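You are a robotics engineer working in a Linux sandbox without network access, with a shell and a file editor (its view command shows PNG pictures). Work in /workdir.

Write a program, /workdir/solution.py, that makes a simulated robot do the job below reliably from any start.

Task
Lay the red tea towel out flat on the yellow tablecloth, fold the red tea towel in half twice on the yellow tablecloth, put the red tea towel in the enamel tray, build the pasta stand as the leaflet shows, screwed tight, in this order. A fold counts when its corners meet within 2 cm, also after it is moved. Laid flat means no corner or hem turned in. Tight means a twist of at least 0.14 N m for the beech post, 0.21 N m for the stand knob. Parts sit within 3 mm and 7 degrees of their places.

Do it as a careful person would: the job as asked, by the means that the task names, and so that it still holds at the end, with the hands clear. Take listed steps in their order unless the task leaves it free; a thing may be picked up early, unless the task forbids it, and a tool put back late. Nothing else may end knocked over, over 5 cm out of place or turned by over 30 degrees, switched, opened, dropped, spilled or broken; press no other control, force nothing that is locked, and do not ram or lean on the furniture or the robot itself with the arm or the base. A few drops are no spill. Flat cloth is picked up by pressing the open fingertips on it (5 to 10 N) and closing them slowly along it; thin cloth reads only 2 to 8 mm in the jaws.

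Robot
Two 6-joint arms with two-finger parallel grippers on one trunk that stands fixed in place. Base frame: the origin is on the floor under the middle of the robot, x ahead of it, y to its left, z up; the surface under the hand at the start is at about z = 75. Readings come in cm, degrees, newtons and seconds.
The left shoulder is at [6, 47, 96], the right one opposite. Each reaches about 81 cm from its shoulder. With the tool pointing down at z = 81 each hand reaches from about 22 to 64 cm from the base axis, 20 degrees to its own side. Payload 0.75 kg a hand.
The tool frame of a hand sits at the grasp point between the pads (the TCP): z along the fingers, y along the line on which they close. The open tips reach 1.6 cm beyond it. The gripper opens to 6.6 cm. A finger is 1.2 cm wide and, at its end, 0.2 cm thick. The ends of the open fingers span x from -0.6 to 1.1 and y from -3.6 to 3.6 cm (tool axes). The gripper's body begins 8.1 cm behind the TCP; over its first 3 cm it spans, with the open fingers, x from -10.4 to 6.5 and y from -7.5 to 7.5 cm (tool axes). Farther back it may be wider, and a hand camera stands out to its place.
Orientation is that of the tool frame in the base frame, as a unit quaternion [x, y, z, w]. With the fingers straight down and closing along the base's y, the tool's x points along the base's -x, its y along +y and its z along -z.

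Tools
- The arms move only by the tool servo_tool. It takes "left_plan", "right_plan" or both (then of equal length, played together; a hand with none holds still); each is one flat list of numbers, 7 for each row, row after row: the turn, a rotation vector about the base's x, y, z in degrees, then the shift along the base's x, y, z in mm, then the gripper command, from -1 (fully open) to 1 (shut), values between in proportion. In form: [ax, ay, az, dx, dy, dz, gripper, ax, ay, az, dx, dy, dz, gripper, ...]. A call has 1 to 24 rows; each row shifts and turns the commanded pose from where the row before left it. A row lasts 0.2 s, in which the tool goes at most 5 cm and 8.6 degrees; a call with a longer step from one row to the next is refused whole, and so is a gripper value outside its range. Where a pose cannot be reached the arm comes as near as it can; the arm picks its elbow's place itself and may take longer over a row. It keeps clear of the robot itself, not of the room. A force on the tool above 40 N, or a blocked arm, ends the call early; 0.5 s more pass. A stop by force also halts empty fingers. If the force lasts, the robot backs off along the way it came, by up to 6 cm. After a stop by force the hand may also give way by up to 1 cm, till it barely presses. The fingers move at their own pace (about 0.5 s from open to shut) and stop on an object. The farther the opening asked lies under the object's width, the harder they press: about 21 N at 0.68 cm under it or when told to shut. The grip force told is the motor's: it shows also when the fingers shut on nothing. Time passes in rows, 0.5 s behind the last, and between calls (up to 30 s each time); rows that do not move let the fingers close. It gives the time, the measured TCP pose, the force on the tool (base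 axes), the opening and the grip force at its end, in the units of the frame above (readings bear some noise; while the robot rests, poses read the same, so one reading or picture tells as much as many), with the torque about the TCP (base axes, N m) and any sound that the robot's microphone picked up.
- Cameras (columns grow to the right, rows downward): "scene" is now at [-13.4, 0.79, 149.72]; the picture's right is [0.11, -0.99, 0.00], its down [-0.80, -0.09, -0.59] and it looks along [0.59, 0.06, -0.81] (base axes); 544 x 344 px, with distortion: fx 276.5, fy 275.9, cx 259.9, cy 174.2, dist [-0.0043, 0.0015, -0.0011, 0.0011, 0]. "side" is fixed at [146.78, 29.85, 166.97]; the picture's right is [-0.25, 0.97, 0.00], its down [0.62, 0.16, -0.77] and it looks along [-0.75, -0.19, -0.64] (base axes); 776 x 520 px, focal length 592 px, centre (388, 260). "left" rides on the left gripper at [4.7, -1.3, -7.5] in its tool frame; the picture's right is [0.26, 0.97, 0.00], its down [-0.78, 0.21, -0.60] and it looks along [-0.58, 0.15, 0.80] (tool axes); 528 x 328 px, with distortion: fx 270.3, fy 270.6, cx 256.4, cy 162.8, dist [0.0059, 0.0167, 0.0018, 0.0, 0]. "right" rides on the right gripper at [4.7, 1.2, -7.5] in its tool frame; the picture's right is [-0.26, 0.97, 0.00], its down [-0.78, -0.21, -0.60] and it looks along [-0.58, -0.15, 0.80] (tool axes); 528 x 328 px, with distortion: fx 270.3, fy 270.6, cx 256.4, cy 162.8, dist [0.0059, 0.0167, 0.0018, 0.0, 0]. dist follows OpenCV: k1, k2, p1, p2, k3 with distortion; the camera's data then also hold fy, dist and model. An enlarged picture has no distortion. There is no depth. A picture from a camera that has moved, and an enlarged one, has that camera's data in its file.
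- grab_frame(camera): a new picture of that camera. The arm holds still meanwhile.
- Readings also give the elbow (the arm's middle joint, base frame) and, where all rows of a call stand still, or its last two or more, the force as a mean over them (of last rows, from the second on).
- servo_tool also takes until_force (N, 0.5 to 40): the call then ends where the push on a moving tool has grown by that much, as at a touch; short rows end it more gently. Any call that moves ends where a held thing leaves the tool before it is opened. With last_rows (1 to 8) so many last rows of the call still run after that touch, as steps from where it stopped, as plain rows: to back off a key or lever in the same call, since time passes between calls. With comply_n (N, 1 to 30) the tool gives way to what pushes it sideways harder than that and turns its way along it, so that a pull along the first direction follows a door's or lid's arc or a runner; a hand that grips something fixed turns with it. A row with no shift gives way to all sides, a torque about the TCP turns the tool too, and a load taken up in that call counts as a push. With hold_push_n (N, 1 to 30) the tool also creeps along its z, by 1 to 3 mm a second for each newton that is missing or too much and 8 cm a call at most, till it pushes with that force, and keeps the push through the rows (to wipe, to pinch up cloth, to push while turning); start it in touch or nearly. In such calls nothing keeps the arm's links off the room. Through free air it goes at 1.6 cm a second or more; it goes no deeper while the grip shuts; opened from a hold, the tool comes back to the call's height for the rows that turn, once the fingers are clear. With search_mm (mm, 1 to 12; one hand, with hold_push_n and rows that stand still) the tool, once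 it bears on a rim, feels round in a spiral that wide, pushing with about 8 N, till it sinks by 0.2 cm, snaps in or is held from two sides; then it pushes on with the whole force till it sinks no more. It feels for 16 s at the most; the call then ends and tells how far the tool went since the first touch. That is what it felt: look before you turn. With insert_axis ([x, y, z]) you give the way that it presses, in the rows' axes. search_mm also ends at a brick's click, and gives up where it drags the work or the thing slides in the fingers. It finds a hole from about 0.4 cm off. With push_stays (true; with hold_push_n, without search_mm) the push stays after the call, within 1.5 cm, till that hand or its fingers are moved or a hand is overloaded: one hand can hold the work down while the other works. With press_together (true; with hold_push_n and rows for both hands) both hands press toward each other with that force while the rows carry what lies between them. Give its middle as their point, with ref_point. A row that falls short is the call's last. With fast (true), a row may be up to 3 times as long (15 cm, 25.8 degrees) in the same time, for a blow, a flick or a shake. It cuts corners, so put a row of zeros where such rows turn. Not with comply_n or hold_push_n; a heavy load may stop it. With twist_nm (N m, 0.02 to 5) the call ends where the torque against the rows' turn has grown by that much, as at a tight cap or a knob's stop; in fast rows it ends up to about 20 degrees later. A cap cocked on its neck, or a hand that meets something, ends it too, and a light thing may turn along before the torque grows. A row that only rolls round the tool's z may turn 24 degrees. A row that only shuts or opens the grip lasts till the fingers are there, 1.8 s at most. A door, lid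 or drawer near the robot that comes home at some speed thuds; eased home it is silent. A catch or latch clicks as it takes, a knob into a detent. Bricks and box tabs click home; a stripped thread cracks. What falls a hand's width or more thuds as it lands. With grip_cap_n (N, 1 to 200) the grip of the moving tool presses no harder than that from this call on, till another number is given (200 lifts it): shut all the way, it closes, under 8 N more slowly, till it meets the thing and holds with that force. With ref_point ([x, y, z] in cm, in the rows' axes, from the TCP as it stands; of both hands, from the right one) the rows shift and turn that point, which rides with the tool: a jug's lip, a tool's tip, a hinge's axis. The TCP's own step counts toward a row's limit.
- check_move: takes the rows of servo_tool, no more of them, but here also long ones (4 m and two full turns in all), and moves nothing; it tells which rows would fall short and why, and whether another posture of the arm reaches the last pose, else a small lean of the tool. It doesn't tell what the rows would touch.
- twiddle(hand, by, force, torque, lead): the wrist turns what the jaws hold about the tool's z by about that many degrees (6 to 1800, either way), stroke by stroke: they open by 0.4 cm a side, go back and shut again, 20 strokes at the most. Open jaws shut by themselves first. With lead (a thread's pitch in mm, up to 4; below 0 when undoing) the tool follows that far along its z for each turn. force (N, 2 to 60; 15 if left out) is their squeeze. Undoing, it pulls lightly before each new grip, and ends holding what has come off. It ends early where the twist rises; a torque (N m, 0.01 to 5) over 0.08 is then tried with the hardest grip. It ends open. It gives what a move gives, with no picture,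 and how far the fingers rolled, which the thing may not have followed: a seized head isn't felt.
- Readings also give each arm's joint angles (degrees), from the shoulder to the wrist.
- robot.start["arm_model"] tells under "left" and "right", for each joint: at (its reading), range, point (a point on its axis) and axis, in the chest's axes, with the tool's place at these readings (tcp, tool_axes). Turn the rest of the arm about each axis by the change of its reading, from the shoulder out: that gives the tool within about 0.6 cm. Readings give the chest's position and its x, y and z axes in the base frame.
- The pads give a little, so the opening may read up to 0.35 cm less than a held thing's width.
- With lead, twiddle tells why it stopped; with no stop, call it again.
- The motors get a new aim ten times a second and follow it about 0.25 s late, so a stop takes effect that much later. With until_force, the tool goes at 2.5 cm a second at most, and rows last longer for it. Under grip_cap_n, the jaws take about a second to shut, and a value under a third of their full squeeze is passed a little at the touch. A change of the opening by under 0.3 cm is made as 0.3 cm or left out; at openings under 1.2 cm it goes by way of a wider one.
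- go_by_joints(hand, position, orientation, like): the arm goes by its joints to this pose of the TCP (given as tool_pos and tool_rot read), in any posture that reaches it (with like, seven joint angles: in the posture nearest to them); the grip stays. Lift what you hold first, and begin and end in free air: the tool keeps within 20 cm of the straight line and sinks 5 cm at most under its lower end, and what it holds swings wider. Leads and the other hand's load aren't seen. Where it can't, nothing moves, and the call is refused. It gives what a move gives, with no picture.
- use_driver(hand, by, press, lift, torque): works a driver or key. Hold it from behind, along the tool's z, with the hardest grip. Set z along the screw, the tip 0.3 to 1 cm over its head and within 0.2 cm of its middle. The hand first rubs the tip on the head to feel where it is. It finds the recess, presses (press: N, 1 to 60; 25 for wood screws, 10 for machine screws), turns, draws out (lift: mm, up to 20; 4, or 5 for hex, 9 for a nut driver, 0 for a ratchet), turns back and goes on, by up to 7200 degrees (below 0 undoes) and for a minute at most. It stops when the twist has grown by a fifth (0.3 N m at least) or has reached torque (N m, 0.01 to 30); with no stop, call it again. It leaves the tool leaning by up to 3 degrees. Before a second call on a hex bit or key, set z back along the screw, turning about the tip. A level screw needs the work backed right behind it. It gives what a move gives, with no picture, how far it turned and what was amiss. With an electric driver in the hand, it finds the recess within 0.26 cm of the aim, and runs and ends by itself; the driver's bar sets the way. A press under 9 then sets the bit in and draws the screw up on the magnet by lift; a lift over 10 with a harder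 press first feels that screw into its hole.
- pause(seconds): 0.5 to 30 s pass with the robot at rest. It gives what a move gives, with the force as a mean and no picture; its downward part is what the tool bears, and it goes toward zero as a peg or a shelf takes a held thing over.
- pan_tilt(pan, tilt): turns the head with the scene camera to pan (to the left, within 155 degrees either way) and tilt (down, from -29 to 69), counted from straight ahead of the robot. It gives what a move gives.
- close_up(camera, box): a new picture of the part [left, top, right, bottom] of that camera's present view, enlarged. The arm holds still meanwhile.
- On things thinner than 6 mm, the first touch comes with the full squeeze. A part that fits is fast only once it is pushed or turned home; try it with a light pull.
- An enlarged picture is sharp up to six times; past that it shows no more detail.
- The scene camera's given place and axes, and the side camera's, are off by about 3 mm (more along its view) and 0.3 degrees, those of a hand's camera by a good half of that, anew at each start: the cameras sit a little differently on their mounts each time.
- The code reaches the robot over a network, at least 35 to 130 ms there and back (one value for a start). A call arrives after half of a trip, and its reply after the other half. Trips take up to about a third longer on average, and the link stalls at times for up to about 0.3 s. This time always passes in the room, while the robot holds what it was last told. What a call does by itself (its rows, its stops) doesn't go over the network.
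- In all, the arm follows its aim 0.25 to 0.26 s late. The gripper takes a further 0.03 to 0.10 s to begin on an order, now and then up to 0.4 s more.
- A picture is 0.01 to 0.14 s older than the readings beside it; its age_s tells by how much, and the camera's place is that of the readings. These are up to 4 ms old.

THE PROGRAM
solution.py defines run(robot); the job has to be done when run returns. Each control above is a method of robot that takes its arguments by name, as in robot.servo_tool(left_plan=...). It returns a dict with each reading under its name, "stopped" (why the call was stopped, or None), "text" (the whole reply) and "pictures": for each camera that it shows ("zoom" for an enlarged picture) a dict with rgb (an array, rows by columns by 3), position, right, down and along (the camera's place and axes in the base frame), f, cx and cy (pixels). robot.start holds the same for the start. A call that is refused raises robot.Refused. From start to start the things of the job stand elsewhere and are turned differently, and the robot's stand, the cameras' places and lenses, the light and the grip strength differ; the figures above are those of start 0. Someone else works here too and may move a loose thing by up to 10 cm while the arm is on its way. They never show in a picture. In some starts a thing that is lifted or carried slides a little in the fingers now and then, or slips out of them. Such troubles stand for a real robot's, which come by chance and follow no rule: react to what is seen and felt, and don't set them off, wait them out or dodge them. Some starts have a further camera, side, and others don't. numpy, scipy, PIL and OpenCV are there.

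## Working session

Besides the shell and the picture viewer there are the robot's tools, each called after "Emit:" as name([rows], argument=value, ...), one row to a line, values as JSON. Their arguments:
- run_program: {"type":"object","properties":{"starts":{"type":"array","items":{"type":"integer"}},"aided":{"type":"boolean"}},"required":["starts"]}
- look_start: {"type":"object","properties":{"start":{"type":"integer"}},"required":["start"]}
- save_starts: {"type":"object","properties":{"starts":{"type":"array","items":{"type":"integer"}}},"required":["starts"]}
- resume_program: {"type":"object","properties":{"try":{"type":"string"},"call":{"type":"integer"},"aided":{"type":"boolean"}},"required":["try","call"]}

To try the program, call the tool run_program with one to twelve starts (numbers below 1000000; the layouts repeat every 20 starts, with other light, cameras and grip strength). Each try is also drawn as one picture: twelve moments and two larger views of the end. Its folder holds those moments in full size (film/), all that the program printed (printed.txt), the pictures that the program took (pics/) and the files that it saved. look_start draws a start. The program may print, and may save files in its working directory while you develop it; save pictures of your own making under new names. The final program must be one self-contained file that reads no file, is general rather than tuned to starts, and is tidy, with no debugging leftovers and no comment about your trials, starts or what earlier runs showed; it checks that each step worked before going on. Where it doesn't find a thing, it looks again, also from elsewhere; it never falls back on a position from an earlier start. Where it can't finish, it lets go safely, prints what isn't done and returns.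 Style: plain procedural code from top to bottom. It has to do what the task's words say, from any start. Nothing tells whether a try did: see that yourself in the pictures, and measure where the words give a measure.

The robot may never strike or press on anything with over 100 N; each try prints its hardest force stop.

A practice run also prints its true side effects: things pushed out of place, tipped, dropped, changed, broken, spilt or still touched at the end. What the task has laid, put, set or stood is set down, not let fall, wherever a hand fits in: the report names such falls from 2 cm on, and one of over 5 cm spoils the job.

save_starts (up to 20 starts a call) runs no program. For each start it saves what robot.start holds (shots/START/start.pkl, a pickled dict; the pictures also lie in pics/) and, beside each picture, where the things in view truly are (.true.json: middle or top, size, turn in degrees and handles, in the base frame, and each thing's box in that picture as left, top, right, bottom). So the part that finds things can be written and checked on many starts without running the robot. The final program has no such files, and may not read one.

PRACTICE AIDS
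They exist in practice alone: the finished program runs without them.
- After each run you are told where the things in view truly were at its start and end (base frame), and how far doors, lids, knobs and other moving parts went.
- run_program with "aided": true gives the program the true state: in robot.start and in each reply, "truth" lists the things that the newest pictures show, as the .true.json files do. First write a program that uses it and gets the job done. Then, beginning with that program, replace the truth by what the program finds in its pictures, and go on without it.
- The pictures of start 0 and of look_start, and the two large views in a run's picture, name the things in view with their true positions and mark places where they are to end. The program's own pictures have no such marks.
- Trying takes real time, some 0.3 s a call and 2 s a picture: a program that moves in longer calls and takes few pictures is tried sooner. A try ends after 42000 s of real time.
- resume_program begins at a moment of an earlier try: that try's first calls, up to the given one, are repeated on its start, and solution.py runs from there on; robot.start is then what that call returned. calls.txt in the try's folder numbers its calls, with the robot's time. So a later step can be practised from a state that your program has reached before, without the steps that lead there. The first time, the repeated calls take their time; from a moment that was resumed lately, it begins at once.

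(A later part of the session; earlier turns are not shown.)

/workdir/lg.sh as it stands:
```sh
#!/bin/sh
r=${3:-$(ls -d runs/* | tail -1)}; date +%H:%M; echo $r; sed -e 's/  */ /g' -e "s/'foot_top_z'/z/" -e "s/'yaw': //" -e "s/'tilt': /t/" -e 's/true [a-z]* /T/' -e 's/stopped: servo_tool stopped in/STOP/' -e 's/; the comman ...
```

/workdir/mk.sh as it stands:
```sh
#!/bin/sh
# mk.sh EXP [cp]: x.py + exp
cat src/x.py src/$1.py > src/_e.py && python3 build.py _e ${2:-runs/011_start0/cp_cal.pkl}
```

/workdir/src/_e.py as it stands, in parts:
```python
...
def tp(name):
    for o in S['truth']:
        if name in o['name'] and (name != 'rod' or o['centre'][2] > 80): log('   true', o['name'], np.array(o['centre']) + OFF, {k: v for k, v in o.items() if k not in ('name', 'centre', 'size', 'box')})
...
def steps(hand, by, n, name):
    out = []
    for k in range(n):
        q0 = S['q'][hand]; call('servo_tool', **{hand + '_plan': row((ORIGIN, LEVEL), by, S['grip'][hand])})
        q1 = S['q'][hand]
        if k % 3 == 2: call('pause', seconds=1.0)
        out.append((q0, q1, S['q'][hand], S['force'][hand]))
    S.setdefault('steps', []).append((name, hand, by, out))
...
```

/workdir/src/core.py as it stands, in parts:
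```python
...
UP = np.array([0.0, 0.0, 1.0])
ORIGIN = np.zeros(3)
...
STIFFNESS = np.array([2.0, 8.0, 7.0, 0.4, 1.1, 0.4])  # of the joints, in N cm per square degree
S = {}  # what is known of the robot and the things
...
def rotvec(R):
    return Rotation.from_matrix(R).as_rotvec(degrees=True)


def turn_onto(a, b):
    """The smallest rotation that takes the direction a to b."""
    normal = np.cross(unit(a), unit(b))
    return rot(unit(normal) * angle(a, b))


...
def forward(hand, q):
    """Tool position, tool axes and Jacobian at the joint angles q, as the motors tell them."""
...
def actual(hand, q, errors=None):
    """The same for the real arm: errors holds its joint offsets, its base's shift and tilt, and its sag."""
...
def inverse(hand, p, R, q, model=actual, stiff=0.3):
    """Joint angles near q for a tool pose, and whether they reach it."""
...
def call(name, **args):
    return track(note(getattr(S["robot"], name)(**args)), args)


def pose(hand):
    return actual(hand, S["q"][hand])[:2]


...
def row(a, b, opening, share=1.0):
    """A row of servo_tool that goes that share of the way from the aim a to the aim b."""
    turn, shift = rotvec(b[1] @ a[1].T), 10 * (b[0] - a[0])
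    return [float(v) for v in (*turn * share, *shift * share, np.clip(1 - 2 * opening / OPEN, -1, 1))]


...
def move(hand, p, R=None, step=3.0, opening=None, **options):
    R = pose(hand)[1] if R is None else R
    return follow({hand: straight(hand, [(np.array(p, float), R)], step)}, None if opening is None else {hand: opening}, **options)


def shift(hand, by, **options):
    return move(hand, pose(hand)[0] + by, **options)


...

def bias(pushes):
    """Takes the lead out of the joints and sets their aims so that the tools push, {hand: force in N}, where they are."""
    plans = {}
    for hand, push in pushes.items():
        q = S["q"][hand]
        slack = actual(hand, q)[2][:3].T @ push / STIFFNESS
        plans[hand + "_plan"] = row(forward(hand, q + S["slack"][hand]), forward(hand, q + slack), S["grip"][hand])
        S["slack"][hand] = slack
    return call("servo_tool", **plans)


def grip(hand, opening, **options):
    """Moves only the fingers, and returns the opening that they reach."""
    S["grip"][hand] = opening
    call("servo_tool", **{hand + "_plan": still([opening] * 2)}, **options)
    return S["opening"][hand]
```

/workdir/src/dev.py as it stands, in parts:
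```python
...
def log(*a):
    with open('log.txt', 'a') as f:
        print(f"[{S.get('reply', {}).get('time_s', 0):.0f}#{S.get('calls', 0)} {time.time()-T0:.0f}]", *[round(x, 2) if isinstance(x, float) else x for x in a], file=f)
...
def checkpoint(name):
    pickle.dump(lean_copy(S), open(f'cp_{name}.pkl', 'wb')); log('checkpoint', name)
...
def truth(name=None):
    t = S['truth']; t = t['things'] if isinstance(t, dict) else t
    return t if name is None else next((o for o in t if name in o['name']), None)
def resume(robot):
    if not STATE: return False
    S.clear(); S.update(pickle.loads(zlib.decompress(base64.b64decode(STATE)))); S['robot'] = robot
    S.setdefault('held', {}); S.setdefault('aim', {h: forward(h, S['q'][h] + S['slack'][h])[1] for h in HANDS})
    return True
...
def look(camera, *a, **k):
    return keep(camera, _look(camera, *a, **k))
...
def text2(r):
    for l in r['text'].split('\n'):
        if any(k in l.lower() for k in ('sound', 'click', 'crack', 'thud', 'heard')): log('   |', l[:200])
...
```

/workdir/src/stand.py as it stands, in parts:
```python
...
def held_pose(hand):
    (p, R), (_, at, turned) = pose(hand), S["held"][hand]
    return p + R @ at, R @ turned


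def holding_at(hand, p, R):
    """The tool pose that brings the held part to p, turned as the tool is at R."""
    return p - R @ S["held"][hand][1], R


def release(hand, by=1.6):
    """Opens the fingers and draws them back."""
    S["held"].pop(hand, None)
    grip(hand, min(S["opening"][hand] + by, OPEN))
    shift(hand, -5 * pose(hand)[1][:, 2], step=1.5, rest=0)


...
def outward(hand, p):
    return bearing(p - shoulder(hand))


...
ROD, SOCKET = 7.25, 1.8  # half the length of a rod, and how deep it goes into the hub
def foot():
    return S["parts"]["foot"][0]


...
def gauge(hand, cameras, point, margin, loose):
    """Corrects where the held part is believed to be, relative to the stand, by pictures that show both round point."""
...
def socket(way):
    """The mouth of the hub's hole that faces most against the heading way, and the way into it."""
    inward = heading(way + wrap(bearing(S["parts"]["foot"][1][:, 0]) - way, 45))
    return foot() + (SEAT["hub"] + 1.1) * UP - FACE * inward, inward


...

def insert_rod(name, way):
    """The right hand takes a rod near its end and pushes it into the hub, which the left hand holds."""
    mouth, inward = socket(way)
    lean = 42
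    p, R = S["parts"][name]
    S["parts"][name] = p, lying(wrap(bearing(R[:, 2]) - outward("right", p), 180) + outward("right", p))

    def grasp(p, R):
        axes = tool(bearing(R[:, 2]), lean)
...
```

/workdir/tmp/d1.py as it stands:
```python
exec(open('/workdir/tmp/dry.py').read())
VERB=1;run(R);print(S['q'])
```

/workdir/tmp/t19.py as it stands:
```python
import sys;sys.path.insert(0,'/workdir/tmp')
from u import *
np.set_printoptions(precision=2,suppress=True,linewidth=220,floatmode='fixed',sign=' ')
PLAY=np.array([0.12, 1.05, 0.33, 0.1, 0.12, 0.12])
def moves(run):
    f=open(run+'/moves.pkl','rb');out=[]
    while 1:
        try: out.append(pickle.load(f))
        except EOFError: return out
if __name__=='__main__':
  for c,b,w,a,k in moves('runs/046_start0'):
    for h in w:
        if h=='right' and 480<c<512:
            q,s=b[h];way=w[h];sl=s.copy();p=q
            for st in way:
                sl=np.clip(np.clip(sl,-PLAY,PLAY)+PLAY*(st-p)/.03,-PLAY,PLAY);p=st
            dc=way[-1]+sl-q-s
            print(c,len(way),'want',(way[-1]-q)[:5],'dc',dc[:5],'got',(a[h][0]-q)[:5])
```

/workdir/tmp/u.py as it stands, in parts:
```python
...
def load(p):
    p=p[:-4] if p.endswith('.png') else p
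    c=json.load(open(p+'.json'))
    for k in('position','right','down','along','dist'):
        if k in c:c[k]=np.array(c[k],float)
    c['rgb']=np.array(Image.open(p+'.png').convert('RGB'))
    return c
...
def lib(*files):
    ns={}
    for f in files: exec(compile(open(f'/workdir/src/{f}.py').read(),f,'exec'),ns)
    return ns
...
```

```bash
cd /workdir && cat > tmp/t21.py <<'E'
import sys;sys.path.insert(0,'/workdir/tmp')
from t19 import *
ns=lib('core');S=ns['S'];S.update(pickle.load(open('runs/047_start0/cp_aimed.pkl','rb')))
st=pickle.load(open('runs/047_start0/steps.pkl','rb'))
q=st[0][3][0][0];p,R,_=ns['forward']('right',q);qc=q.copy();inward=ns['heading'](62.5);B=np.array([inward,np.cross([0,0,1],inward),[0,0,1]])
for name,h,by,out in st:
    print(name)
    for q0,q1,q2,F in out:
        p=p+by[0];qc=ns['inverse'](h,p,R,qc,ns['forward'])[0]
        print('cmd-q',(qc-q2)[:5],'dq',(q1-q0)[[0,1,2,3,4]],'late' if abs(q2-q1).max()>.03 else '',(q2-q1)[:5] if abs(q2-q1).max()>.03 else '', B@(ns['forward'](h,q2)[0]-ns['forward'](h,q0)[0]))
E
python3 tmp/t21.py | sed 's/  */ /g;s/0\.00/0/g'
```

```text
back
cmd-q [ 0.01 -0.21 0.81 0.02 -0.31] dq [-0.01 -0.29 0.01 -0 -0] [-0.02 -0.01 0.30]
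cmd-q [ 0 -0.08 0.83 0.03 -0.27] dq [ 0 -0.63 0.80 0.02 -0.36] [-0.24 0 0.17]
cmd-q [-0.05 -0.08 0.78 0.10 -0.28] dq [ 0.05 -0.47 0.81 -0.04 -0.31] late [-0 -0.02 0.04 -0 0.01] [-0.27 0.05 -0.04]
cmd-q [-0.03 -0.11 1.05 0.12 -0.46] dq [-0.02 -0.46 0.52 -0 -0.12] [-0.19 -0.02 0.13]
cmd-q [-0.05 -0.02 1.03 0.12 -0.45] dq [ 0.02 -0.58 0.81 0.03 -0.31] [-0.26 0.02 0.08]
cmd-q [-0.14 0.23 0.60 0.21 -0.24] dq [ 0.08 -0.60 1.13 -0.07 -0.51] late [ 0.01 -0.13 0.08 0 0.02] [-0.37 0.07 -0.01]
cmd-q [-0.19 0.18 0.70 0.26 -0.24] dq [ 0.05 -0.42 0.66 -0.02 -0.29] [-0.20 0.04 0.02]
cmd-q [-0.17 0.15 0.85 0.29 -0.41] dq [-0.03 -0.45 0.62 -0 -0.12] [-0.23 -0.03 0.04]
cmd-q [-0.18 0.19 0.78 0.31 -0.39] dq [ 0.01 -0.51 0.80 0 -0.30] [-0.27 0.01 -0.01]
cmd-q [-0.18 0.19 0.92 0.34 -0.55] dq [-0.01 -0.47 0.61 -0 -0.12] [-0.23 -0.01 0.06]
cmd-q [-0.19 0.25 0.81 0.36 -0.48] dq [ 0 -0.53 0.85 0 -0.35] [-0.28 0 -0]
cmd-q [-0.20 0.22 0.97 0.39 -0.56] dq [ 0.01 -0.44 0.58 0 -0.18] [-0.21 0.01 0.07]
cmd-q [-0.17 0.13 1.20 0.41 -0.68] dq [-0.03 -0.38 0.49 0.01 -0.15] [-0.18 -0.03 0.05]
cmd-q [-0.20 0.16 1.14 0.41 -0.66] dq [ 0.03 -0.49 0.78 0.03 -0.27] [-0.27 0.03 -0.01]
in
cmd-q [-0.21 0.63 0.41 0.38 -0.42] dq [ 0 -0.01 0.02 0 0] [-0.01 0 -0.01]
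cmd-q [-0.19 1.11 -0.17 0.32 -0.12] dq [-0.02 -0.01 -0.15 0.04 -0.04] [ 0.07 -0.01 0.13]
cmd-q [-0.20 1.59 0.04 0.35 -0.18] dq [ 0.02 -0.01 -0.93 -0.06 0.33] [ 0.28 0.01 0.64]
cmd-q [-0.21 2.04 -0.12 0.35 -0.09] dq [ 0.01 0.02 -0.58 -0.03 0.18] [ 0.18 0.01 0.37]
cmd-q [-0.22 2.54 -0.54 0.34 0.15] dq [ 0.01 -0.03 -0.32 -0.02 0.04] [ 0.11 0 0.27]
cmd-q [-0.21 2.60 -0.31 0.31 0.26] dq [-0.01 0.40 -0.91 0 0.07] late [ 0 0.03 -0.08 0 0.09] [ 0.36 -0 0.27]
cmd-q [-0.21 2.49 -0.17 0.29 0.25] dq [ 0 0.58 -0.90 -0 0.29] [ 0.31 0 0]
cmd-q [-0.21 2.56 -0.41 0.23 0.32] dq [ 0 0.41 -0.54 0.03 0.22] [ 0.18 0.01 -0.07]
cmd-q [-0.20 2.46 -0.31 0.24 0.42] dq [-0.01 0.56 -0.80 -0.03 0.16] late [-0 0.04 -0.07 -0 0.03] [ 0.32 -0.02 -0.01]
cmd-q [-0.21 2.25 -0.01 0.16 0.36] dq [ 0.01 0.69 -1.09 0.06 0.36] [ 0.36 0.03 0.01]
back
cmd-q [-0.22 1.74 0.82 0.18 0.04] dq [ 0 0.02 -0.05 0 0.03] [ 0.01 0 0.01]
cmd-q [-0.23 1.28 0.90 0.26 -0.04] dq [ 0.01 -0.02 0.71 -0.06 -0.21] [-0.20 0 -0.46]
cmd-q [-0.21 0.80 0.68 0.29 -0.04] dq [-0.03 0.02 0.90 -0 -0.21] late [ 0 -0.02 0.09 0 -0.09] [-0.29 -0.03 -0.67]
cmd-q [-0.20 0.31 0.69 0.30 -0.17] dq [-0.01 0.01 0.75 0.01 -0.16] [-0.25 -0.01 -0.54]
cmd-q [-0.20 -0.10 1.21 0.34 -0.40] dq [-0.01 -0.06 0.23 -0.01 -0.05] [-0.08 -0.01 -0.09]
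cmd-q [-0.22 0.19 0.83 0.35 -0.30] dq [ 0.02 -0.69 0.96 0 -0.26] late [-0 -0.07 0.17 0.01 -0.10] [-0.39 0.02 0.04]
cmd-q [-0.22 0.15 1.05 0.38 -0.48] dq [-0 -0.43 0.52 -0 -0.10] [-0.20 -0 0.08]
cmd-q [-0.22 0.18 0.83 0.38 -0.22] dq [ 0 -0.50 0.96 0.02 -0.52] [-0.27 0 -0.07]
cmd-q [-0.26 0.24 0.84 0.40 -0.30] dq [ 0.04 -0.51 0.68 0.01 -0.16] late [ 0 -0.01 0.03 0 -0.03] [-0.27 0.04 0.05]
cmd-q [-0.28 0.44 0.74 0.42 -0.37] dq [ 0.01 -0.66 0.83 0 -0.18] [-0.32 0.01 0.10]
up
cmd-q [-0.29 0.35 0.47 0.39 -0.01] dq [ 0.01 -0.02 0.04 0 -0.03] [-0.01 0.01 -0]
cmd-q [-0.28 0.28 0.25 0.36 0.31] dq [-0 -0.04 -0 -0 0.02] [-0.01 -0 0.04]
cmd-q [-0.33 0.28 -0.01 0.44 0.36] dq [-0 -0.11 0.04 -0.03 0.19] late [ 0.05 0.01 -0.01 -0.07 0.09] [-0.09 0.03 0.02]
cmd-q [-0.31 0.24 -0.12 0.42 0.18] dq [-0.02 -0.07 -0.13 -0.01 0.52] [-0.09 -0.01 0.04]
cmd-q [-0.33 0.20 0.05 0.42 0.04] dq [ 0.02 -0.06 -0.41 -0.03 0.48] [ 0.03 0.02 0.25]
cmd-q [-0.33 0.12 -0.08 0.38 0.17] dq [-0.01 -0.01 -0.07 0.02 0.14] late [ 0.01 -0.01 -0.03 0 0.07] [-0.01 0.01 0.05]
cmd-q [-0.33 0.16 0.12 0.35 0.01] dq [ 0 -0.14 -0.44 -0 0.51] [ 0.03 0.01 0.35]
cmd-q [-0.36 0.11 0.17 0.32 0.03] dq [ 0.03 -0.05 -0.30 0 0.32] [ 0.03 0.03 0.20]
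cmd-q [-0.34 0.16 0.32 0.32 0.01] dq [-0.02 -0.09 -0.17 -0 0.30] late [ 0 -0.04 -0.23 -0.02 0.06] [ 0.05 -0.02 0.35]
cmd-q [-0.33 0.04 0.27 0.27 -0.03] dq [-0.01 0.02 -0.20 0.02 0.39] [-0.02 0 0.03]
cmd-q [-0.34 0.04 0.12 0.24 0.11] dq [ 0.01 -0.10 -0.11 0 0.20] [-0.02 0.01 0.13]
cmd-q [-0.32 -0.05 0.20 0.24 0.17] dq [-0.03 0.01 -0.33 -0.02 0.28] [ 0.05 -0.03 0.18]
cmd-q [-0.26 -0.11 0.47 0.23 -0.03] dq [-0.05 -0.02 -0.54 -0.01 0.55] [ 0.06 -0.05 0.29]
cmd-q [-0.29 -0.22 0.52 0.20 -0.03] dq [ 0.03 0.02 -0.31 0 0.35] [ 0.03 0.03 0.12]
cmd-q [-0.29 -0.30 0.58 0.18 0.01] dq [-0.01 0 -0.31 -0 0.30] [ 0.04 0 0.18]
down
cmd-q [-0.28 -0.22 0.85 0.20 -0.33] dq [-0.01 0.01 -0.01 -0 -0] [ 0 -0.01 -0]
cmd-q [-0.27 -0.09 1.08 0.22 -0.51] dq [-0.01 -0.05 0.03 0 -0.16] [ 0.02 -0.01 0.07]
cmd-q [-0.26 -0.03 1.34 0.21 -0.46] dq [-0.01 0.03 -0.04 0.03 -0.33] late [ 0 0.01 0.04 -0 -0.06] [ 0.10 -0.01 0.06]
cmd-q [-0.28 0.08 1.41 0.25 -0.52] dq [ 0.02 -0.02 0.19 -0.02 -0.29] [ 0 0.01 -0.05]
cmd-q [-0.27 0.18 1.27 0.28 -0.53] dq [-0.01 -0.01 0.40 0 -0.33] [-0.06 -0.01 -0.21]
cmd-q [-0.28 0.27 1.07 0.30 -0.48] dq [ 0 -0 0.44 0 -0.40] [-0.06 -0 -0.24]
cmd-q [-0.26 0.36 1.16 0.24 -0.55] dq [-0.02 0 0.16 0.09 -0.27] [ 0.01 -0 -0.06]
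cmd-q [-0.27 0.45 1.00 0.26 -0.49] dq [ 0 0.01 0.40 0 -0.40] [-0.05 -0 -0.21]
cmd-q [-0.26 0.56 0.78 0.24 -0.22] dq [-0.01 0 0.43 0.04 -0.58] late [ 0 -0.01 0.04 0 -0.03] [-0.02 -0.01 -0.20]
cmd-q [-0.25 0.67 0.87 0.25 -0.26] dq [-0 -0.01 0.15 0.02 -0.30] [ 0.02 -0 -0.03]
cmd-q [-0.25 0.75 0.92 0.24 -0.30] dq [ 0 0.02 0.19 0.04 -0.31] [ 0.01 0 -0.09]
cmd-q [-0.28 0.83 0.86 0.24 -0.25] dq [ 0.03 0.03 0.29 0.02 -0.39] [-0.01 0.03 -0.15]
cmd-q [-0.26 0.98 0.85 0.29 -0.38] dq [-0.02 -0.04 0.25 -0.02 -0.21] [-0.04 -0.03 -0.09]
cmd-q [-0.26 1.08 0.78 0.34 -0.31] dq [ 0 0.01 0.29 -0.02 -0.40] [-0.01 -0.01 -0.13]
cmd-q [-0.23 1.20 0.81 0.14 -0.25] dq [-0.02 -0 0.19 0.20 -0.36] late [-0.01 0 0.01 0.02 -0.04] [ 0.02 0 -0.05]
cmd-q [-0.23 1.32 0.78 0.24 -0.34] dq [-0.01 -0.01 0.24 -0.07 -0.24] [-0.03 -0.02 -0.11]
cmd-q [-0.22 1.42 0.99 0.31 -0.41] dq [-0 0.02 0.02 -0.04 -0.27] [ 0.06 -0.01 0.03]
cmd-q [-0.26 1.55 0.88 0.32 -0.44] dq [ 0.03 -0.02 0.32 0.03 -0.30] [-0.05 0.04 -0.16]
cmd-q [-0.21 1.67 0.83 0.16 -0.45] dq [-0.05 -0 0.27 0.19 -0.32] [-0.02 -0.02 -0.12]
cmd-q [-0.20 1.78 0.79 0.20 -0.41] dq [-0.01 0.01 0.24 -0 -0.37] [-0 -0.02 -0.10]
cmd-q [-0.20 1.94 0.73 0.25 -0.42] dq [ 0 -0.03 0.27 -0.02 -0.32] [-0.03 -0.01 -0.09]
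left
cmd-q [-0.08 1.94 0.72 0.16 -0.43] dq [ 0 0 0.01 -0.09 -0] [-0 -0.01 -0.01]
cmd-q [-0.13 1.91 0.77 0.28 -0.36] dq [ 0.19 0.02 -0.04 -0.30 -0.08] [ 0.04 0.14 0.03]
cmd-q [-0.18 1.92 0.76 0.31 -0.37] dq [ 0.17 -0 -0 -0.21 0] [-0.01 0.14 -0]
cmd-q [-0.05 1.92 0.76 0.13 -0.38] dq [ 0 0 0 0 0] [ 0 0 0]
cmd-q [-0.03 1.88 0.78 0.13 -0.36] dq [ 0.11 0.04 -0.01 -0.18 -0.02] [ 0.01 0.08 -0.03]
cmd-q [-0.07 1.90 0.77 0.29 -0.37] dq [ 0.16 -0.01 0 -0.34 0] [-0.01 0.11 0.01]
cmd-q [-0.06 1.91 0.76 0.28 -0.37] dq [ 0.12 -0.01 0.01 -0.18 0] [-0 0.10 0]
cmd-q [-0.12 1.93 0.72 0.38 -0.31] dq [ 0.19 -0.02 0.04 -0.28 -0.06] [-0 0.14 0.01]
cmd-q [-0.13 1.94 0.55 0.43 -0.25] dq [ 0.14 0.02 0.12 -0.22 -0.04] late [-0 -0.02 0.04 -0 -0.03] [-0.05 0.10 -0.10]
right
cmd-q [-0.26 1.94 0.56 0.60 -0.25] dq [ 0 0 0 0 0] [ 0 0 0]
cmd-q [-0.39 1.92 0.59 0.68 -0.28] dq [ 0 0.01 -0.03 0.09 0.03] [ 0.01 0.02 0]
cmd-q [-0.41 1.91 0.60 0.59 -0.27] dq [-0.11 0.01 -0.01 0.27 -0] [ 0.01 -0.06 -0]
cmd-q [-0.39 1.90 0.62 0.52 -0.28] dq [-0.14 0.01 -0.02 0.26 0.01] [ 0.01 -0.10 -0]
cmd-q [-0.38 1.89 0.64 0.48 -0.27] dq [-0.14 0 -0.02 0.21 0] [ 0.01 -0.11 0.01]
cmd-q [-0.42 1.92 0.61 0.46 -0.27] dq [-0.09 -0.03 0.03 0.16 0] late [-0 0 -0 0.04 0] [-0.01 -0.06 0.01]
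cmd-q [-0.40 1.91 0.61 0.44 -0.26] dq [-0.14 0.01 0 0.20 -0] [ 0 -0.11 -0.01]
cmd-q [-0.43 1.90 0.55 0.49 -0.24] dq [-0.10 0.02 0.06 0.13 -0.02] [-0.02 -0.08 -0.06]
cmd-q [-0.48 1.92 0.52 0.55 -0.24] dq [-0.08 -0.02 0.03 0.12 0.01] [-0.01 -0.06 -0]
cmd-q [-0.51 1.90 0.52 0.61 -0.23] dq [-0.10 0.01 -0 0.12 -0.01] [ 0 -0.08 -0.01]
cmd-q [-0.52 1.92 0.45 0.63 -0.20] dq [-0.12 -0.01 0.06 0.16 -0.02] [-0.02 -0.10 -0.03]
cmd-q [-0.56 1.92 0.46 0.69 -0.19] dq [-0.10 -0 -0.01 0.12 0] [ 0 -0.08 0.01]
```

```bash
cd /workdir && cat > tmp/t22.py <<'E'
import sys;sys.path.insert(0,'/workdir/tmp')
from t19 import *
ns=lib('core');S=ns['S'];S.update(pickle.load(open('runs/047_start0/cp_aimed.pkl','rb')))
rows={j:[] for j in range(6)}
for run in ('runs/046_start0','runs/047_start0'):
  last={}
  for c,b,w,a,k in moves(run):
    for h in w:
        q,s=b[h];way=w[h];sl=s.copy();p=q
        for st in way:
            sl=np.clip(np.clip(sl,-PLAY,PLAY)+PLAY*(st-p)/.03,-PLAY,PLAY);p=st
        dc=way[-1]+sl-q-s;dq=a[h][0]-q
        L=last.get(h)
        if L is None or abs(L['q']-q).max()>0.15 or not k.get('free',True): L=dict(edge=np.zeros(6),acc=np.zeros(6))
        L['acc']=L['acc']+dc-dq
        laststep=way[-1]-(way[-2] if len(way)>1 else q)
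        for j in range(6):
            if abs(way-q).max()>25: L['edge'][j]=0
            if abs(dq[j])>0.12 and np.sign(laststep[j])==np.sign(dq[j]) or abs(laststep[j])>1:
                e=np.sign(laststep[j])
                if L['edge'][j]==-e and not 507<c<530: rows[j].append((h,c,q,L['acc'][j]*e/2,dq[j]))
                L['edge'][j]=e;L['acc'][j]=0
        L['q']=a[h][0];last[h]=L
for j in range(5):
    print('joint',j)
    for h in ('left','right'):
        g={}
        for hh,c,q,v,dq in rows[j]:
            if hh==h: g.setdefault(tuple(int(x) for x in np.round(q[[1,2,4]]/12)*12),[]).append(v)
        for k,v in sorted(g.items()): print('  ',h[0],k,np.round(v[:9],2))
E
python3 tmp/t22.py | sed 's/  */ /g' | cut -c1-100
```

```text
joint 0
 r (12, 144, 36) [ 0.20]
 r (12, 156, 36) [ 0.17]
 r (24, 72, 36) [ 0.06]
 r (24, 84, 36) [-0.05]
 r (24, 84, 60) [ 0.11]
 r (24, 144, 36) [-0.00 0.34]
joint 1
 r (12, 144, 36) [ 0.99]
 r (12, 156, 36) [ 0.81]
 r (24, 72, 36) [ 1.34]
 r (36, 60, 48) [ 1.16]
 r (60, 48, 60) [ 1.44]
joint 2
 l (12, 72, 84) [ 0.37 0.24 0.51 0.48 0.27 0.35 0.20]
 l (36, 72, 60) [ 0.68 0.26]
 l (48, 72, 60) [ 0.19]
 r (0, 156, 36) [ 0.54 0.44]
 r (36, 60, 48) [ 0.17]
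 r (36, 84, 48) [ 1.34]
 r (60, 48, 72) [ 0.06 -0.13]
joint 3
 l (12, 72, 84) [ 0.13 0.15 0.19 0.07 0.17 0.02 0.09 0.04 -0.03]
 l (12, 72, 96) [-0.04]
 l (36, 72, 60) [-0.01 -0.09]
 r (12, 144, 36) [-0.23]
 r (12, 156, 36) [ 0.34]
 r (24, 72, 36) [-0.09 -0.17 -0.37 -0.31 -0.01]
 r (24, 84, 60) [-0.03]
 r (24, 144, 36) [ 0.80]
 r (36, 60, 48) [-0.17]
 r (36, 72, 48) [ 0.04 0.27 0.33 0.12 -0.06 -0.00 0.16 0.47]
 r (36, 84, 48) [ 0.08 0.20]
 r (60, 48, 72) [-0.02]
joint 4
 l (12, 72, 84) [ 0.13 0.15 0.07 0.07 0.06]
 l (48, 72, 60) [-0.03]
 r (12, 144, 36) [ 0.27]
 r (12, 156, 36) [ 0.39]
 r (24, 72, 36) [-0.07 0.13]
 r (24, 84, 36) [ 0.09]
 r (24, 84, 60) [ 0.15]
 r (24, 144, 36) [ 0.38 0.36]
 r (36, 60, 48) [-0.13]
 r (36, 72, 48) [ 0.06 0.14 0.17 0.24]
 r (36, 84, 48) [ 0.28]
 r (60, 48, 60) [ 0.06]
```

```bash
cd /workdir
python3 - <<'E'
s=open('src/core.py').read()
a=s.index('def bias(');b=s.index('def grip(')
s=s[:a]+'''def bias(pushes, goals=None):
    """Sets the joints' aims so that the tools push, {hand: force in N}, where they are, or at goals, {hand: joint angles}."""
    plans, aims = {}, {}
    for hand, push in pushes.items():
        q = S["q"][hand]
        aims[hand] = (goals or S["q"])[hand] + actual(hand, q)[2][:3].T @ push / STIFFNESS
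        ends = forward(hand, q + S["slack"][hand]), forward(hand, aims[hand])
        plans[hand + "_plan"] = row(*ends, S["grip"][hand], 0.5) * 2
    reply = call("servo_tool", **plans)
    if not reply["stopped"]:
        S["slack"].update({hand: aim - S["q"][hand] for hand, aim in aims.items()})
    return reply


'''+s[b:]
open('src/core.py','w').write(s)
s=open('src/stand.py').read()
a=s.index('def insert_rod(')
s=s[:a]+'''def rod_tip(mouth, inward):
    """How far the tip of the held rod is past the mouth, and how far beside its axis."""
    p, R = held_pose("right")
    off = p + ROD * R[:, 2] - mouth
    return off @ inward, off - (off @ inward) * inward


def feed_rod(mouth, inward):
    """Steers the rod's tip into the mouth in short steps, so that no joint has to turn back."""
    stalls = 0
    for _ in range(14):
        depth, off = rod_tip(mouth, inward)
        side = np.cross(UP, inward)
        off -= (off @ side) * side * (abs(off @ side) < 0.04)
        shift("right", 0.35 * inward - off * (depth < -0.1), step=1, rest=0)
        log('  feed', *rod_tip(mouth, inward), S["force"]["right"] @ inward, S["force"]["left"] @ inward, pose("left")[0] - foot())
        stalls += depth > -0.3 and rod_tip(mouth, inward)[0] - depth < 0.17
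        if stalls == 2 or depth > SOCKET:
            break


def push_rod(inward):
    """Both hands lean against each other, harder and harder, and keep the rod in line."""
    (start, axes), leads, hold = pose("right"), dict(S["slack"]), S["q"]["left"]
    held, trim = pose("left")[0], np.zeros(3)
    for push in (3, 6, 9, 12, 15, 18, 21, 24, 27, 30):
        moved = pose("right")[0] - start
        trim -= 0.5 * (moved - (moved @ inward) * inward)
        goal = inverse("right", start + (moved @ inward) * inward + trim, axes, S["q"]["right"])[0]
        reply = bias({"right": push * inward, "left": -0.87 * push * inward}, {"right": goal + leads["right"], "left": hold + leads["left"]})
        B = np.array([inward, np.cross(UP, inward), UP])
        log('  in', push, B @ (pose("right")[0] - start), rotvec(pose("right")[1] @ axes.T) @ B[1], B @ S["force"]["right"], 'L', B @ (pose("left")[0] - held), B @ S["force"]["left"])
        text2(S["reply"])
        if push % 6 == 0:
            look("left", foot() + 23.3 * UP - 6 * inward, 7); look("scene", foot() + 23.3 * UP - 6 * inward, 9)
            tp('rod'); tp('hub')
        if reply["stopped"]:
            break
    bias({"right": ORIGIN, "left": -4 * UP})
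'''
open('src/stand.py','w').write(s)
E
cat > src/s8.py <<'E'

def run(robot):
    resume(robot); way = outward('right', foot()); mouth, inward = socket(way)
    R = turn_onto(held_pose('right')[1][:, 2], inward) @ pose('right')[1]
    for gap in (4.5, 1.6):
        move('right', *holding_at('right', mouth - (ROD + gap) * inward, R), step=1.2); log(*rod_tip(mouth, inward))
    gauge("right", ("scene", "left"), mouth - 3 * inward, 7, (0.3, 0.3, 0.3, 1.5, 1.5, 1.5)); tp('rod'); tp('hub')
    mouth, inward = socket(way); log(*rod_tip(mouth, inward))
    feed_rod(mouth, inward); look("left", mouth - 3 * inward, 7); look("scene", mouth - 3 * inward, 7); tp('rod'); tp('hub'); checkpoint('fed')
    push_rod(inward); look('right'); tp('rod'); tp('hub'); checkpoint('pushed')
    release('right'); look("left", mouth - 3 * inward, 7); look("scene", mouth - 3 * inward, 12); tp('rod'); tp('hub'); checkpoint('r1')
E
./mk.sh s8 runs/047_start0/cp_aimed.pkl && python3 tmp/d1.py | tail -3
```

```text
call 465Traceback (most recent call last):
  File "/workdir/tmp/d1.py", line 2, in <module>
    VERB=1;run(R);print(S['q'])
           ~~~^^^
  File "s", line 1697, in run
  File "s", line 1594, in push_rod
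TypeError: 'NoneType' object is not subscriptable
```

```bash
cd /workdir && sed -i "s/^ns\['bias'\]=ns\['text2'\]=.*/ns['bias']=ns['text2']=lambda *a,**k:dict(stopped=None)/" tmp/dry.py && python3 tmp/d1.py | tail -3
```

```text
right 5 maxstep 2.0 lo [62. 26. 63.  2. 41. -1.] hi [62. 34. 71.  2. 42. -1.] [ 34.7   8.9 101.5]
{'left': array([ 35.33,  14.12,  76.88,   2.79,  88.79, 150.67]), 'right': array([62.26, 25.54, 70.71,  1.77, 41.69, -1.01])}
```

Emit:
resume_program(try="047_start0", call=465, aided=true)

```text
start 0: the program ran to its end; ended at 665 s after 31 calls; force stops 0; side effects: none; picture: runs/048_start0/film.png
truly, at the start (base frame, cm): red tea towel middle [46.5, 27.4, 76.0], its own corners [[29.7, 34.5, 75.1], [28.4, 21.3, 75.1], [63.8, 21.8, 75.1], [61.5, 36.3, 75.1]], 51% lying open; yellow tablecloth top [58.6, 16.1, 75.0], turned -90.0 degrees; towel tray top [39.6, 48.6, 75.4], turned -75.0 degrees; marble foot middle [50.1, 3.1, 77.6], turned -90.0 degrees; walnut hub middle [34.6, 5.1, 77.0], turned -90.0 degrees; brass washer middle [49.1, -12.9, 76.9], turned -90.0 degrees; drying rod middle [36.1, -2.4, 77.1], turned -90.0 degrees; drying rod middle [36.1, -6.2, 77.1], turned -90.0 degrees; drying rod middle [36.1, -10.0, 77.1], turned -90.0 degrees; drying rod middle [36.1, -13.8, 77.1], turned -90.0 degrees; drying rod middle [36.1, -17.6, 77.1], turned -90.0 degrees; drying rod middle [36.1, -21.4, 77.1], turned -90.0 degrees; drying rod middle [36.1, -25.2, 77.1], turned -90.0 degrees; drying rod middle [36.1, -29.0, 77.1], turned -90.0 degrees; beech post middle [55.6, -17.8, 77.7], turned 0.0 degrees; stand knob middle [49.1, -20.9, 77.4], turned -90.0 degrees
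truly, at the end (base frame, cm): red tea towel middle [39.1, 46.5, 78.1], its own corners [[37.5, 51.9, 75.5], [33.5, 44.3, 75.5], [46.5, 45.6, 75.5], [40.7, 50.4, 75.5]], 21% lying open; yellow tablecloth top [58.6, 16.1, 75.0], turned -90.0 degrees; towel tray top [39.6, 48.6, 75.4], turned -75.0 degrees; marble foot middle [40.8, 21.1, 76.7], turned -50.0 degrees; walnut hub middle [40.8, 21.1, 98.3], turned 16.0 degrees; brass washer middle [40.8, 21.1, 99.6], turned 53.0 degrees; drying rod middle [35.8, -2.1, 77.1], turned -90.0 degrees; drying rod middle [35.8, -5.9, 77.1], turned -90.0 degrees; drying rod middle [35.8, -9.7, 77.1], turned -90.0 degrees; drying rod middle [35.9, -13.5, 77.1], turned -90.0 degrees; drying rod middle [35.9, -17.3, 77.1], turned -90.0 degrees; drying rod middle [36.0, -21.1, 77.1], turned -90.0 degrees; drying rod middle [36.0, -24.9, 77.1], turned -90.0 degrees; drying rod middle [36.7, 13.3, 98.1], turned -27.0 degrees; beech post middle [40.8, 21.1, 89.1], turned -138.0 degrees; stand knob middle [40.8, 21.1, 101.3], turned -64.0 degrees
```

```bash
cd /workdir && ./lg.sh 'zzz' 200
```

```text
11:57
runs/048_start0
643#466 -4.25 [0.04 -0.02 0.84]
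644#467 -1.71 [-0.17 0.09 0.53]
644#468 reg scene [-0.03 0.01 0.2] 17.52 0.94
644#469 reg left [-0.02 -0. 0.08] 17.58 0.75
644#469 held rod 7 [-5.67 -10.47 23.77] by [0.01 0.02 0.01] at [-2.02 0.05 3.24] axis [-0.73 0. 0.68] tilt 89.39 0.7
644#469 Trod [35.6 11.05 98.8] {-27.0, t91, z: [98.1, 99.5]}
644#469 Thub [41.3 21.55 98.3] {17.0, t0, z: [97.2, 99.4]}
644#469 -1.71 [-0.18 0.09 0.55]
647#470 feed -1.46 [-0.11 0.06 -0.09] -7.07 0.52 [-0.07 0.18 28.02]
648#471 feed -1.07 [0.06 -0.03 -0.08] -9.62 -0.39 [-0.07 0.18 28.02]
648#472 feed -0.7 [0.05 -0.03 -0.12] -9.02 -0.76 [-0.07 0.18 28.02]
649#473 feed -0.39 [-0.01 0.01 -0.12] -8.4 0.26 [-0.07 0.18 28.02]
650#474 feed -0.11 [-0.07 0.04 -0.1] -9.25 0.97 [-0.07 0.18 28.02]
651#475 feed 0.24 [-0.05 0.02 -0.01] -8.64 0.34 [-0.07 0.18 28.02]
652#476 feed 0.67 [0. -0. 0.] -10.02 -0.96 [-0.07 0.18 28.01]
652#477 feed 1.05 [-0.04 0.02 0.01] -9.5 -0.18 [-0.06 0.18 28.01]
653#478 feed 1.49 [-0.02 0.01 0.03] -9.61 0.23 [-0.07 0.18 28.01]
654#479 feed 1.81 [0.01 -0. 0.] -14.45 0.57 [-0.04 0.23 28.01]
655#480 feed 2.14 [-0.01 0. 0.04] -21.15 3.72 [0.12 0.54 28.07]
655#482 Trod [37.5 14.35 98.4] {-28.0, t90, z: [97.8, 99.0]}
655#482 Thub [41.4 21.85 98.4] {18.0, t1, z: [97.2, 99.6]}
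655#482 checkpoint fed
656#483 in 3 [0.03 -0.03 -0.07] 0.34 [-23.67 0.44 0.8] L [0. -0. 0.01] [10.78 0.08 7.]
657#484 in 6 [0.16 -0.02 -0.1] 0.03 [-24.52 0.56 -0.3] L [-0.42 -0.02 -0.04] [16.65 -3.41 6.4]
657#486 Trod [37.3 13.95 98.3] {-28.0, t90, z: [97.7, 98.9]}
657#486 Thub [41.3 21.55 98.3] {18.0, t0, z: [97.2, 99.4]}
658#487 in 9 [0.38 -0.1 -0.18] -0.33 [-28.18 0.01 -1.3] L [-0.98 -0.02 0.04] [20.73 -6.93 9.5]
660#488 STOP row 2 (left hand): the held thing left the tool
660#488 in 12 [1.31 -0.07 0.25] -2.13 [-2.67 -0.71 -2.7] L [-6.14 1.1 0.1] [-0.01 -2.37 1.3]
660#490 Trod [37.3 13.85 98.5] {-28.0, t88, z: [97.7, 99.4]}
660#490 Thub [41.2 21.45 98.3] {16.0, t0, z: [97.2, 99.4]}
662#492 Trod [37.3 13.85 98.5] {-28.0, t88, z: [97.7, 99.4]}
662#492 Thub [41.2 21.45 98.3] {16.0, t0, z: [97.2, 99.4]}
662#492 checkpoint pushed
665#496 Trod [37.1 13.55 98.1] {-27.0, t92, z: [97.2, 98.9]}
665#496 Thub [41.2 21.35 98.3] {16.0, t0, z: [97.2, 99.4]}
665#496 checkpoint r1
```

```bash
cd /workdir && ls runs/048_start0/pic_* && python3 tmp/v.py 3 520 '0481 0482 0490 0492 0495 0496' 2>&1 | tail -3; cat tmp/v.py; grep -i -c 'click' runs/048_start0/printed.txt
```

```text
runs/048_start0/pic_0468_scene.pkl
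runs/048_start0/pic_0469_left.pkl
runs/048_start0/pic_0481_left.pkl
runs/048_start0/pic_0482_scene.pkl
runs/048_start0/pic_0485_left.pkl
runs/048_start0/pic_0486_scene.pkl
runs/048_start0/pic_0489_left.pkl
runs/048_start0/pic_0490_scene.pkl
runs/048_start0/pic_0492_right.pkl
runs/048_start0/pic_0495_left.pkl
runs/048_start0/pic_0496_scene.pkl
  File "/workdir/tmp/u.py", line 30, in show
    H=max(i.shape[0] for i in ims);W=max(i.shape[1] for i in ims)
ValueError: max() iterable argument is empty
import sys;sys.path.insert(0,'/workdir/tmp')
from u import *
# v.py COLS W [pattern] [run]: kept pictures of the last run
run=sys.argv[4] if len(sys.argv)>4 else sorted(glob.glob('/workdir/runs/*'))[-1]
pats=(sys.argv[3] if len(sys.argv)>3 else '*').split(',')
fs=sorted({f for p in pats for f in glob.glob(f'{run}/pic_{p}.pkl')})
ims=[]
for f in fs:
    p=pickle.load(open(f,'rb'));W=int(sys.argv[2])
    im=p['rgb'] if isinstance(p,dict) else p
    im=cv2.resize(im,(W,int(im.shape[0]*W/im.shape[1])),interpolation=cv2.INTER_AREA if W<im.shape[1] else cv2.INTER_LINEAR)
    cv2.putText(im,os.path.basename(f)[4:-4],(3,14),0,.5,(0,0,255),1,cv2.LINE_AA);ims.append(im)
show(ims,int(sys.argv[1]))
0
```

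View /workdir/tmp/m.png

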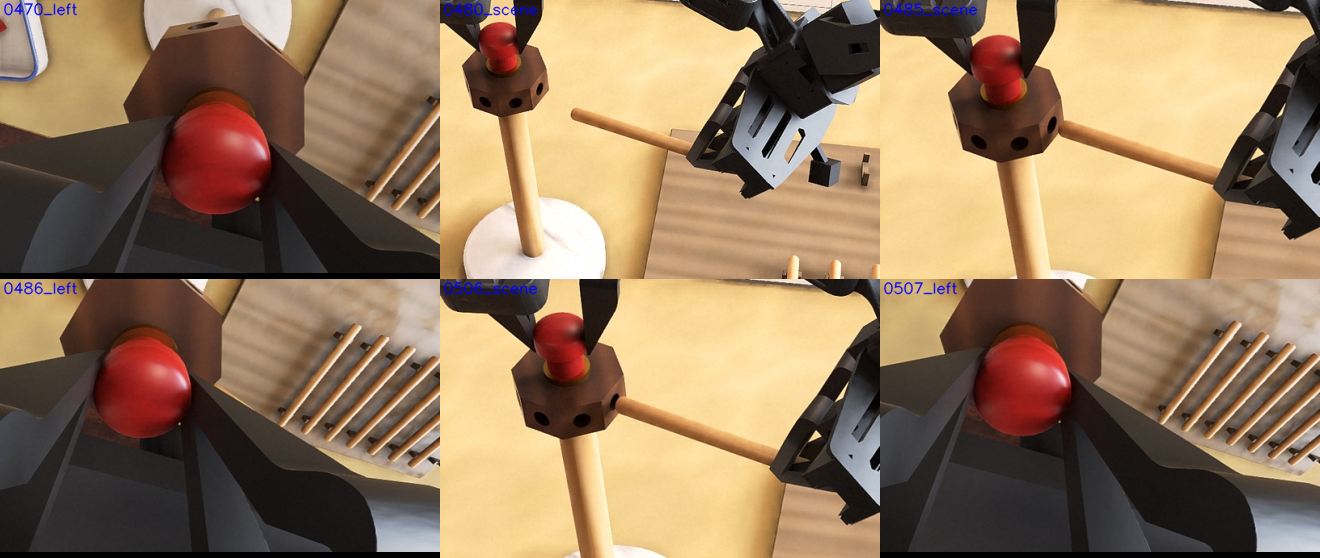

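```bash
cd /workdir && python3 tmp/v.py 3 480 '0481*,0482*,0490*,0492*,0495*,0496*'
```

```text
(no output)
```

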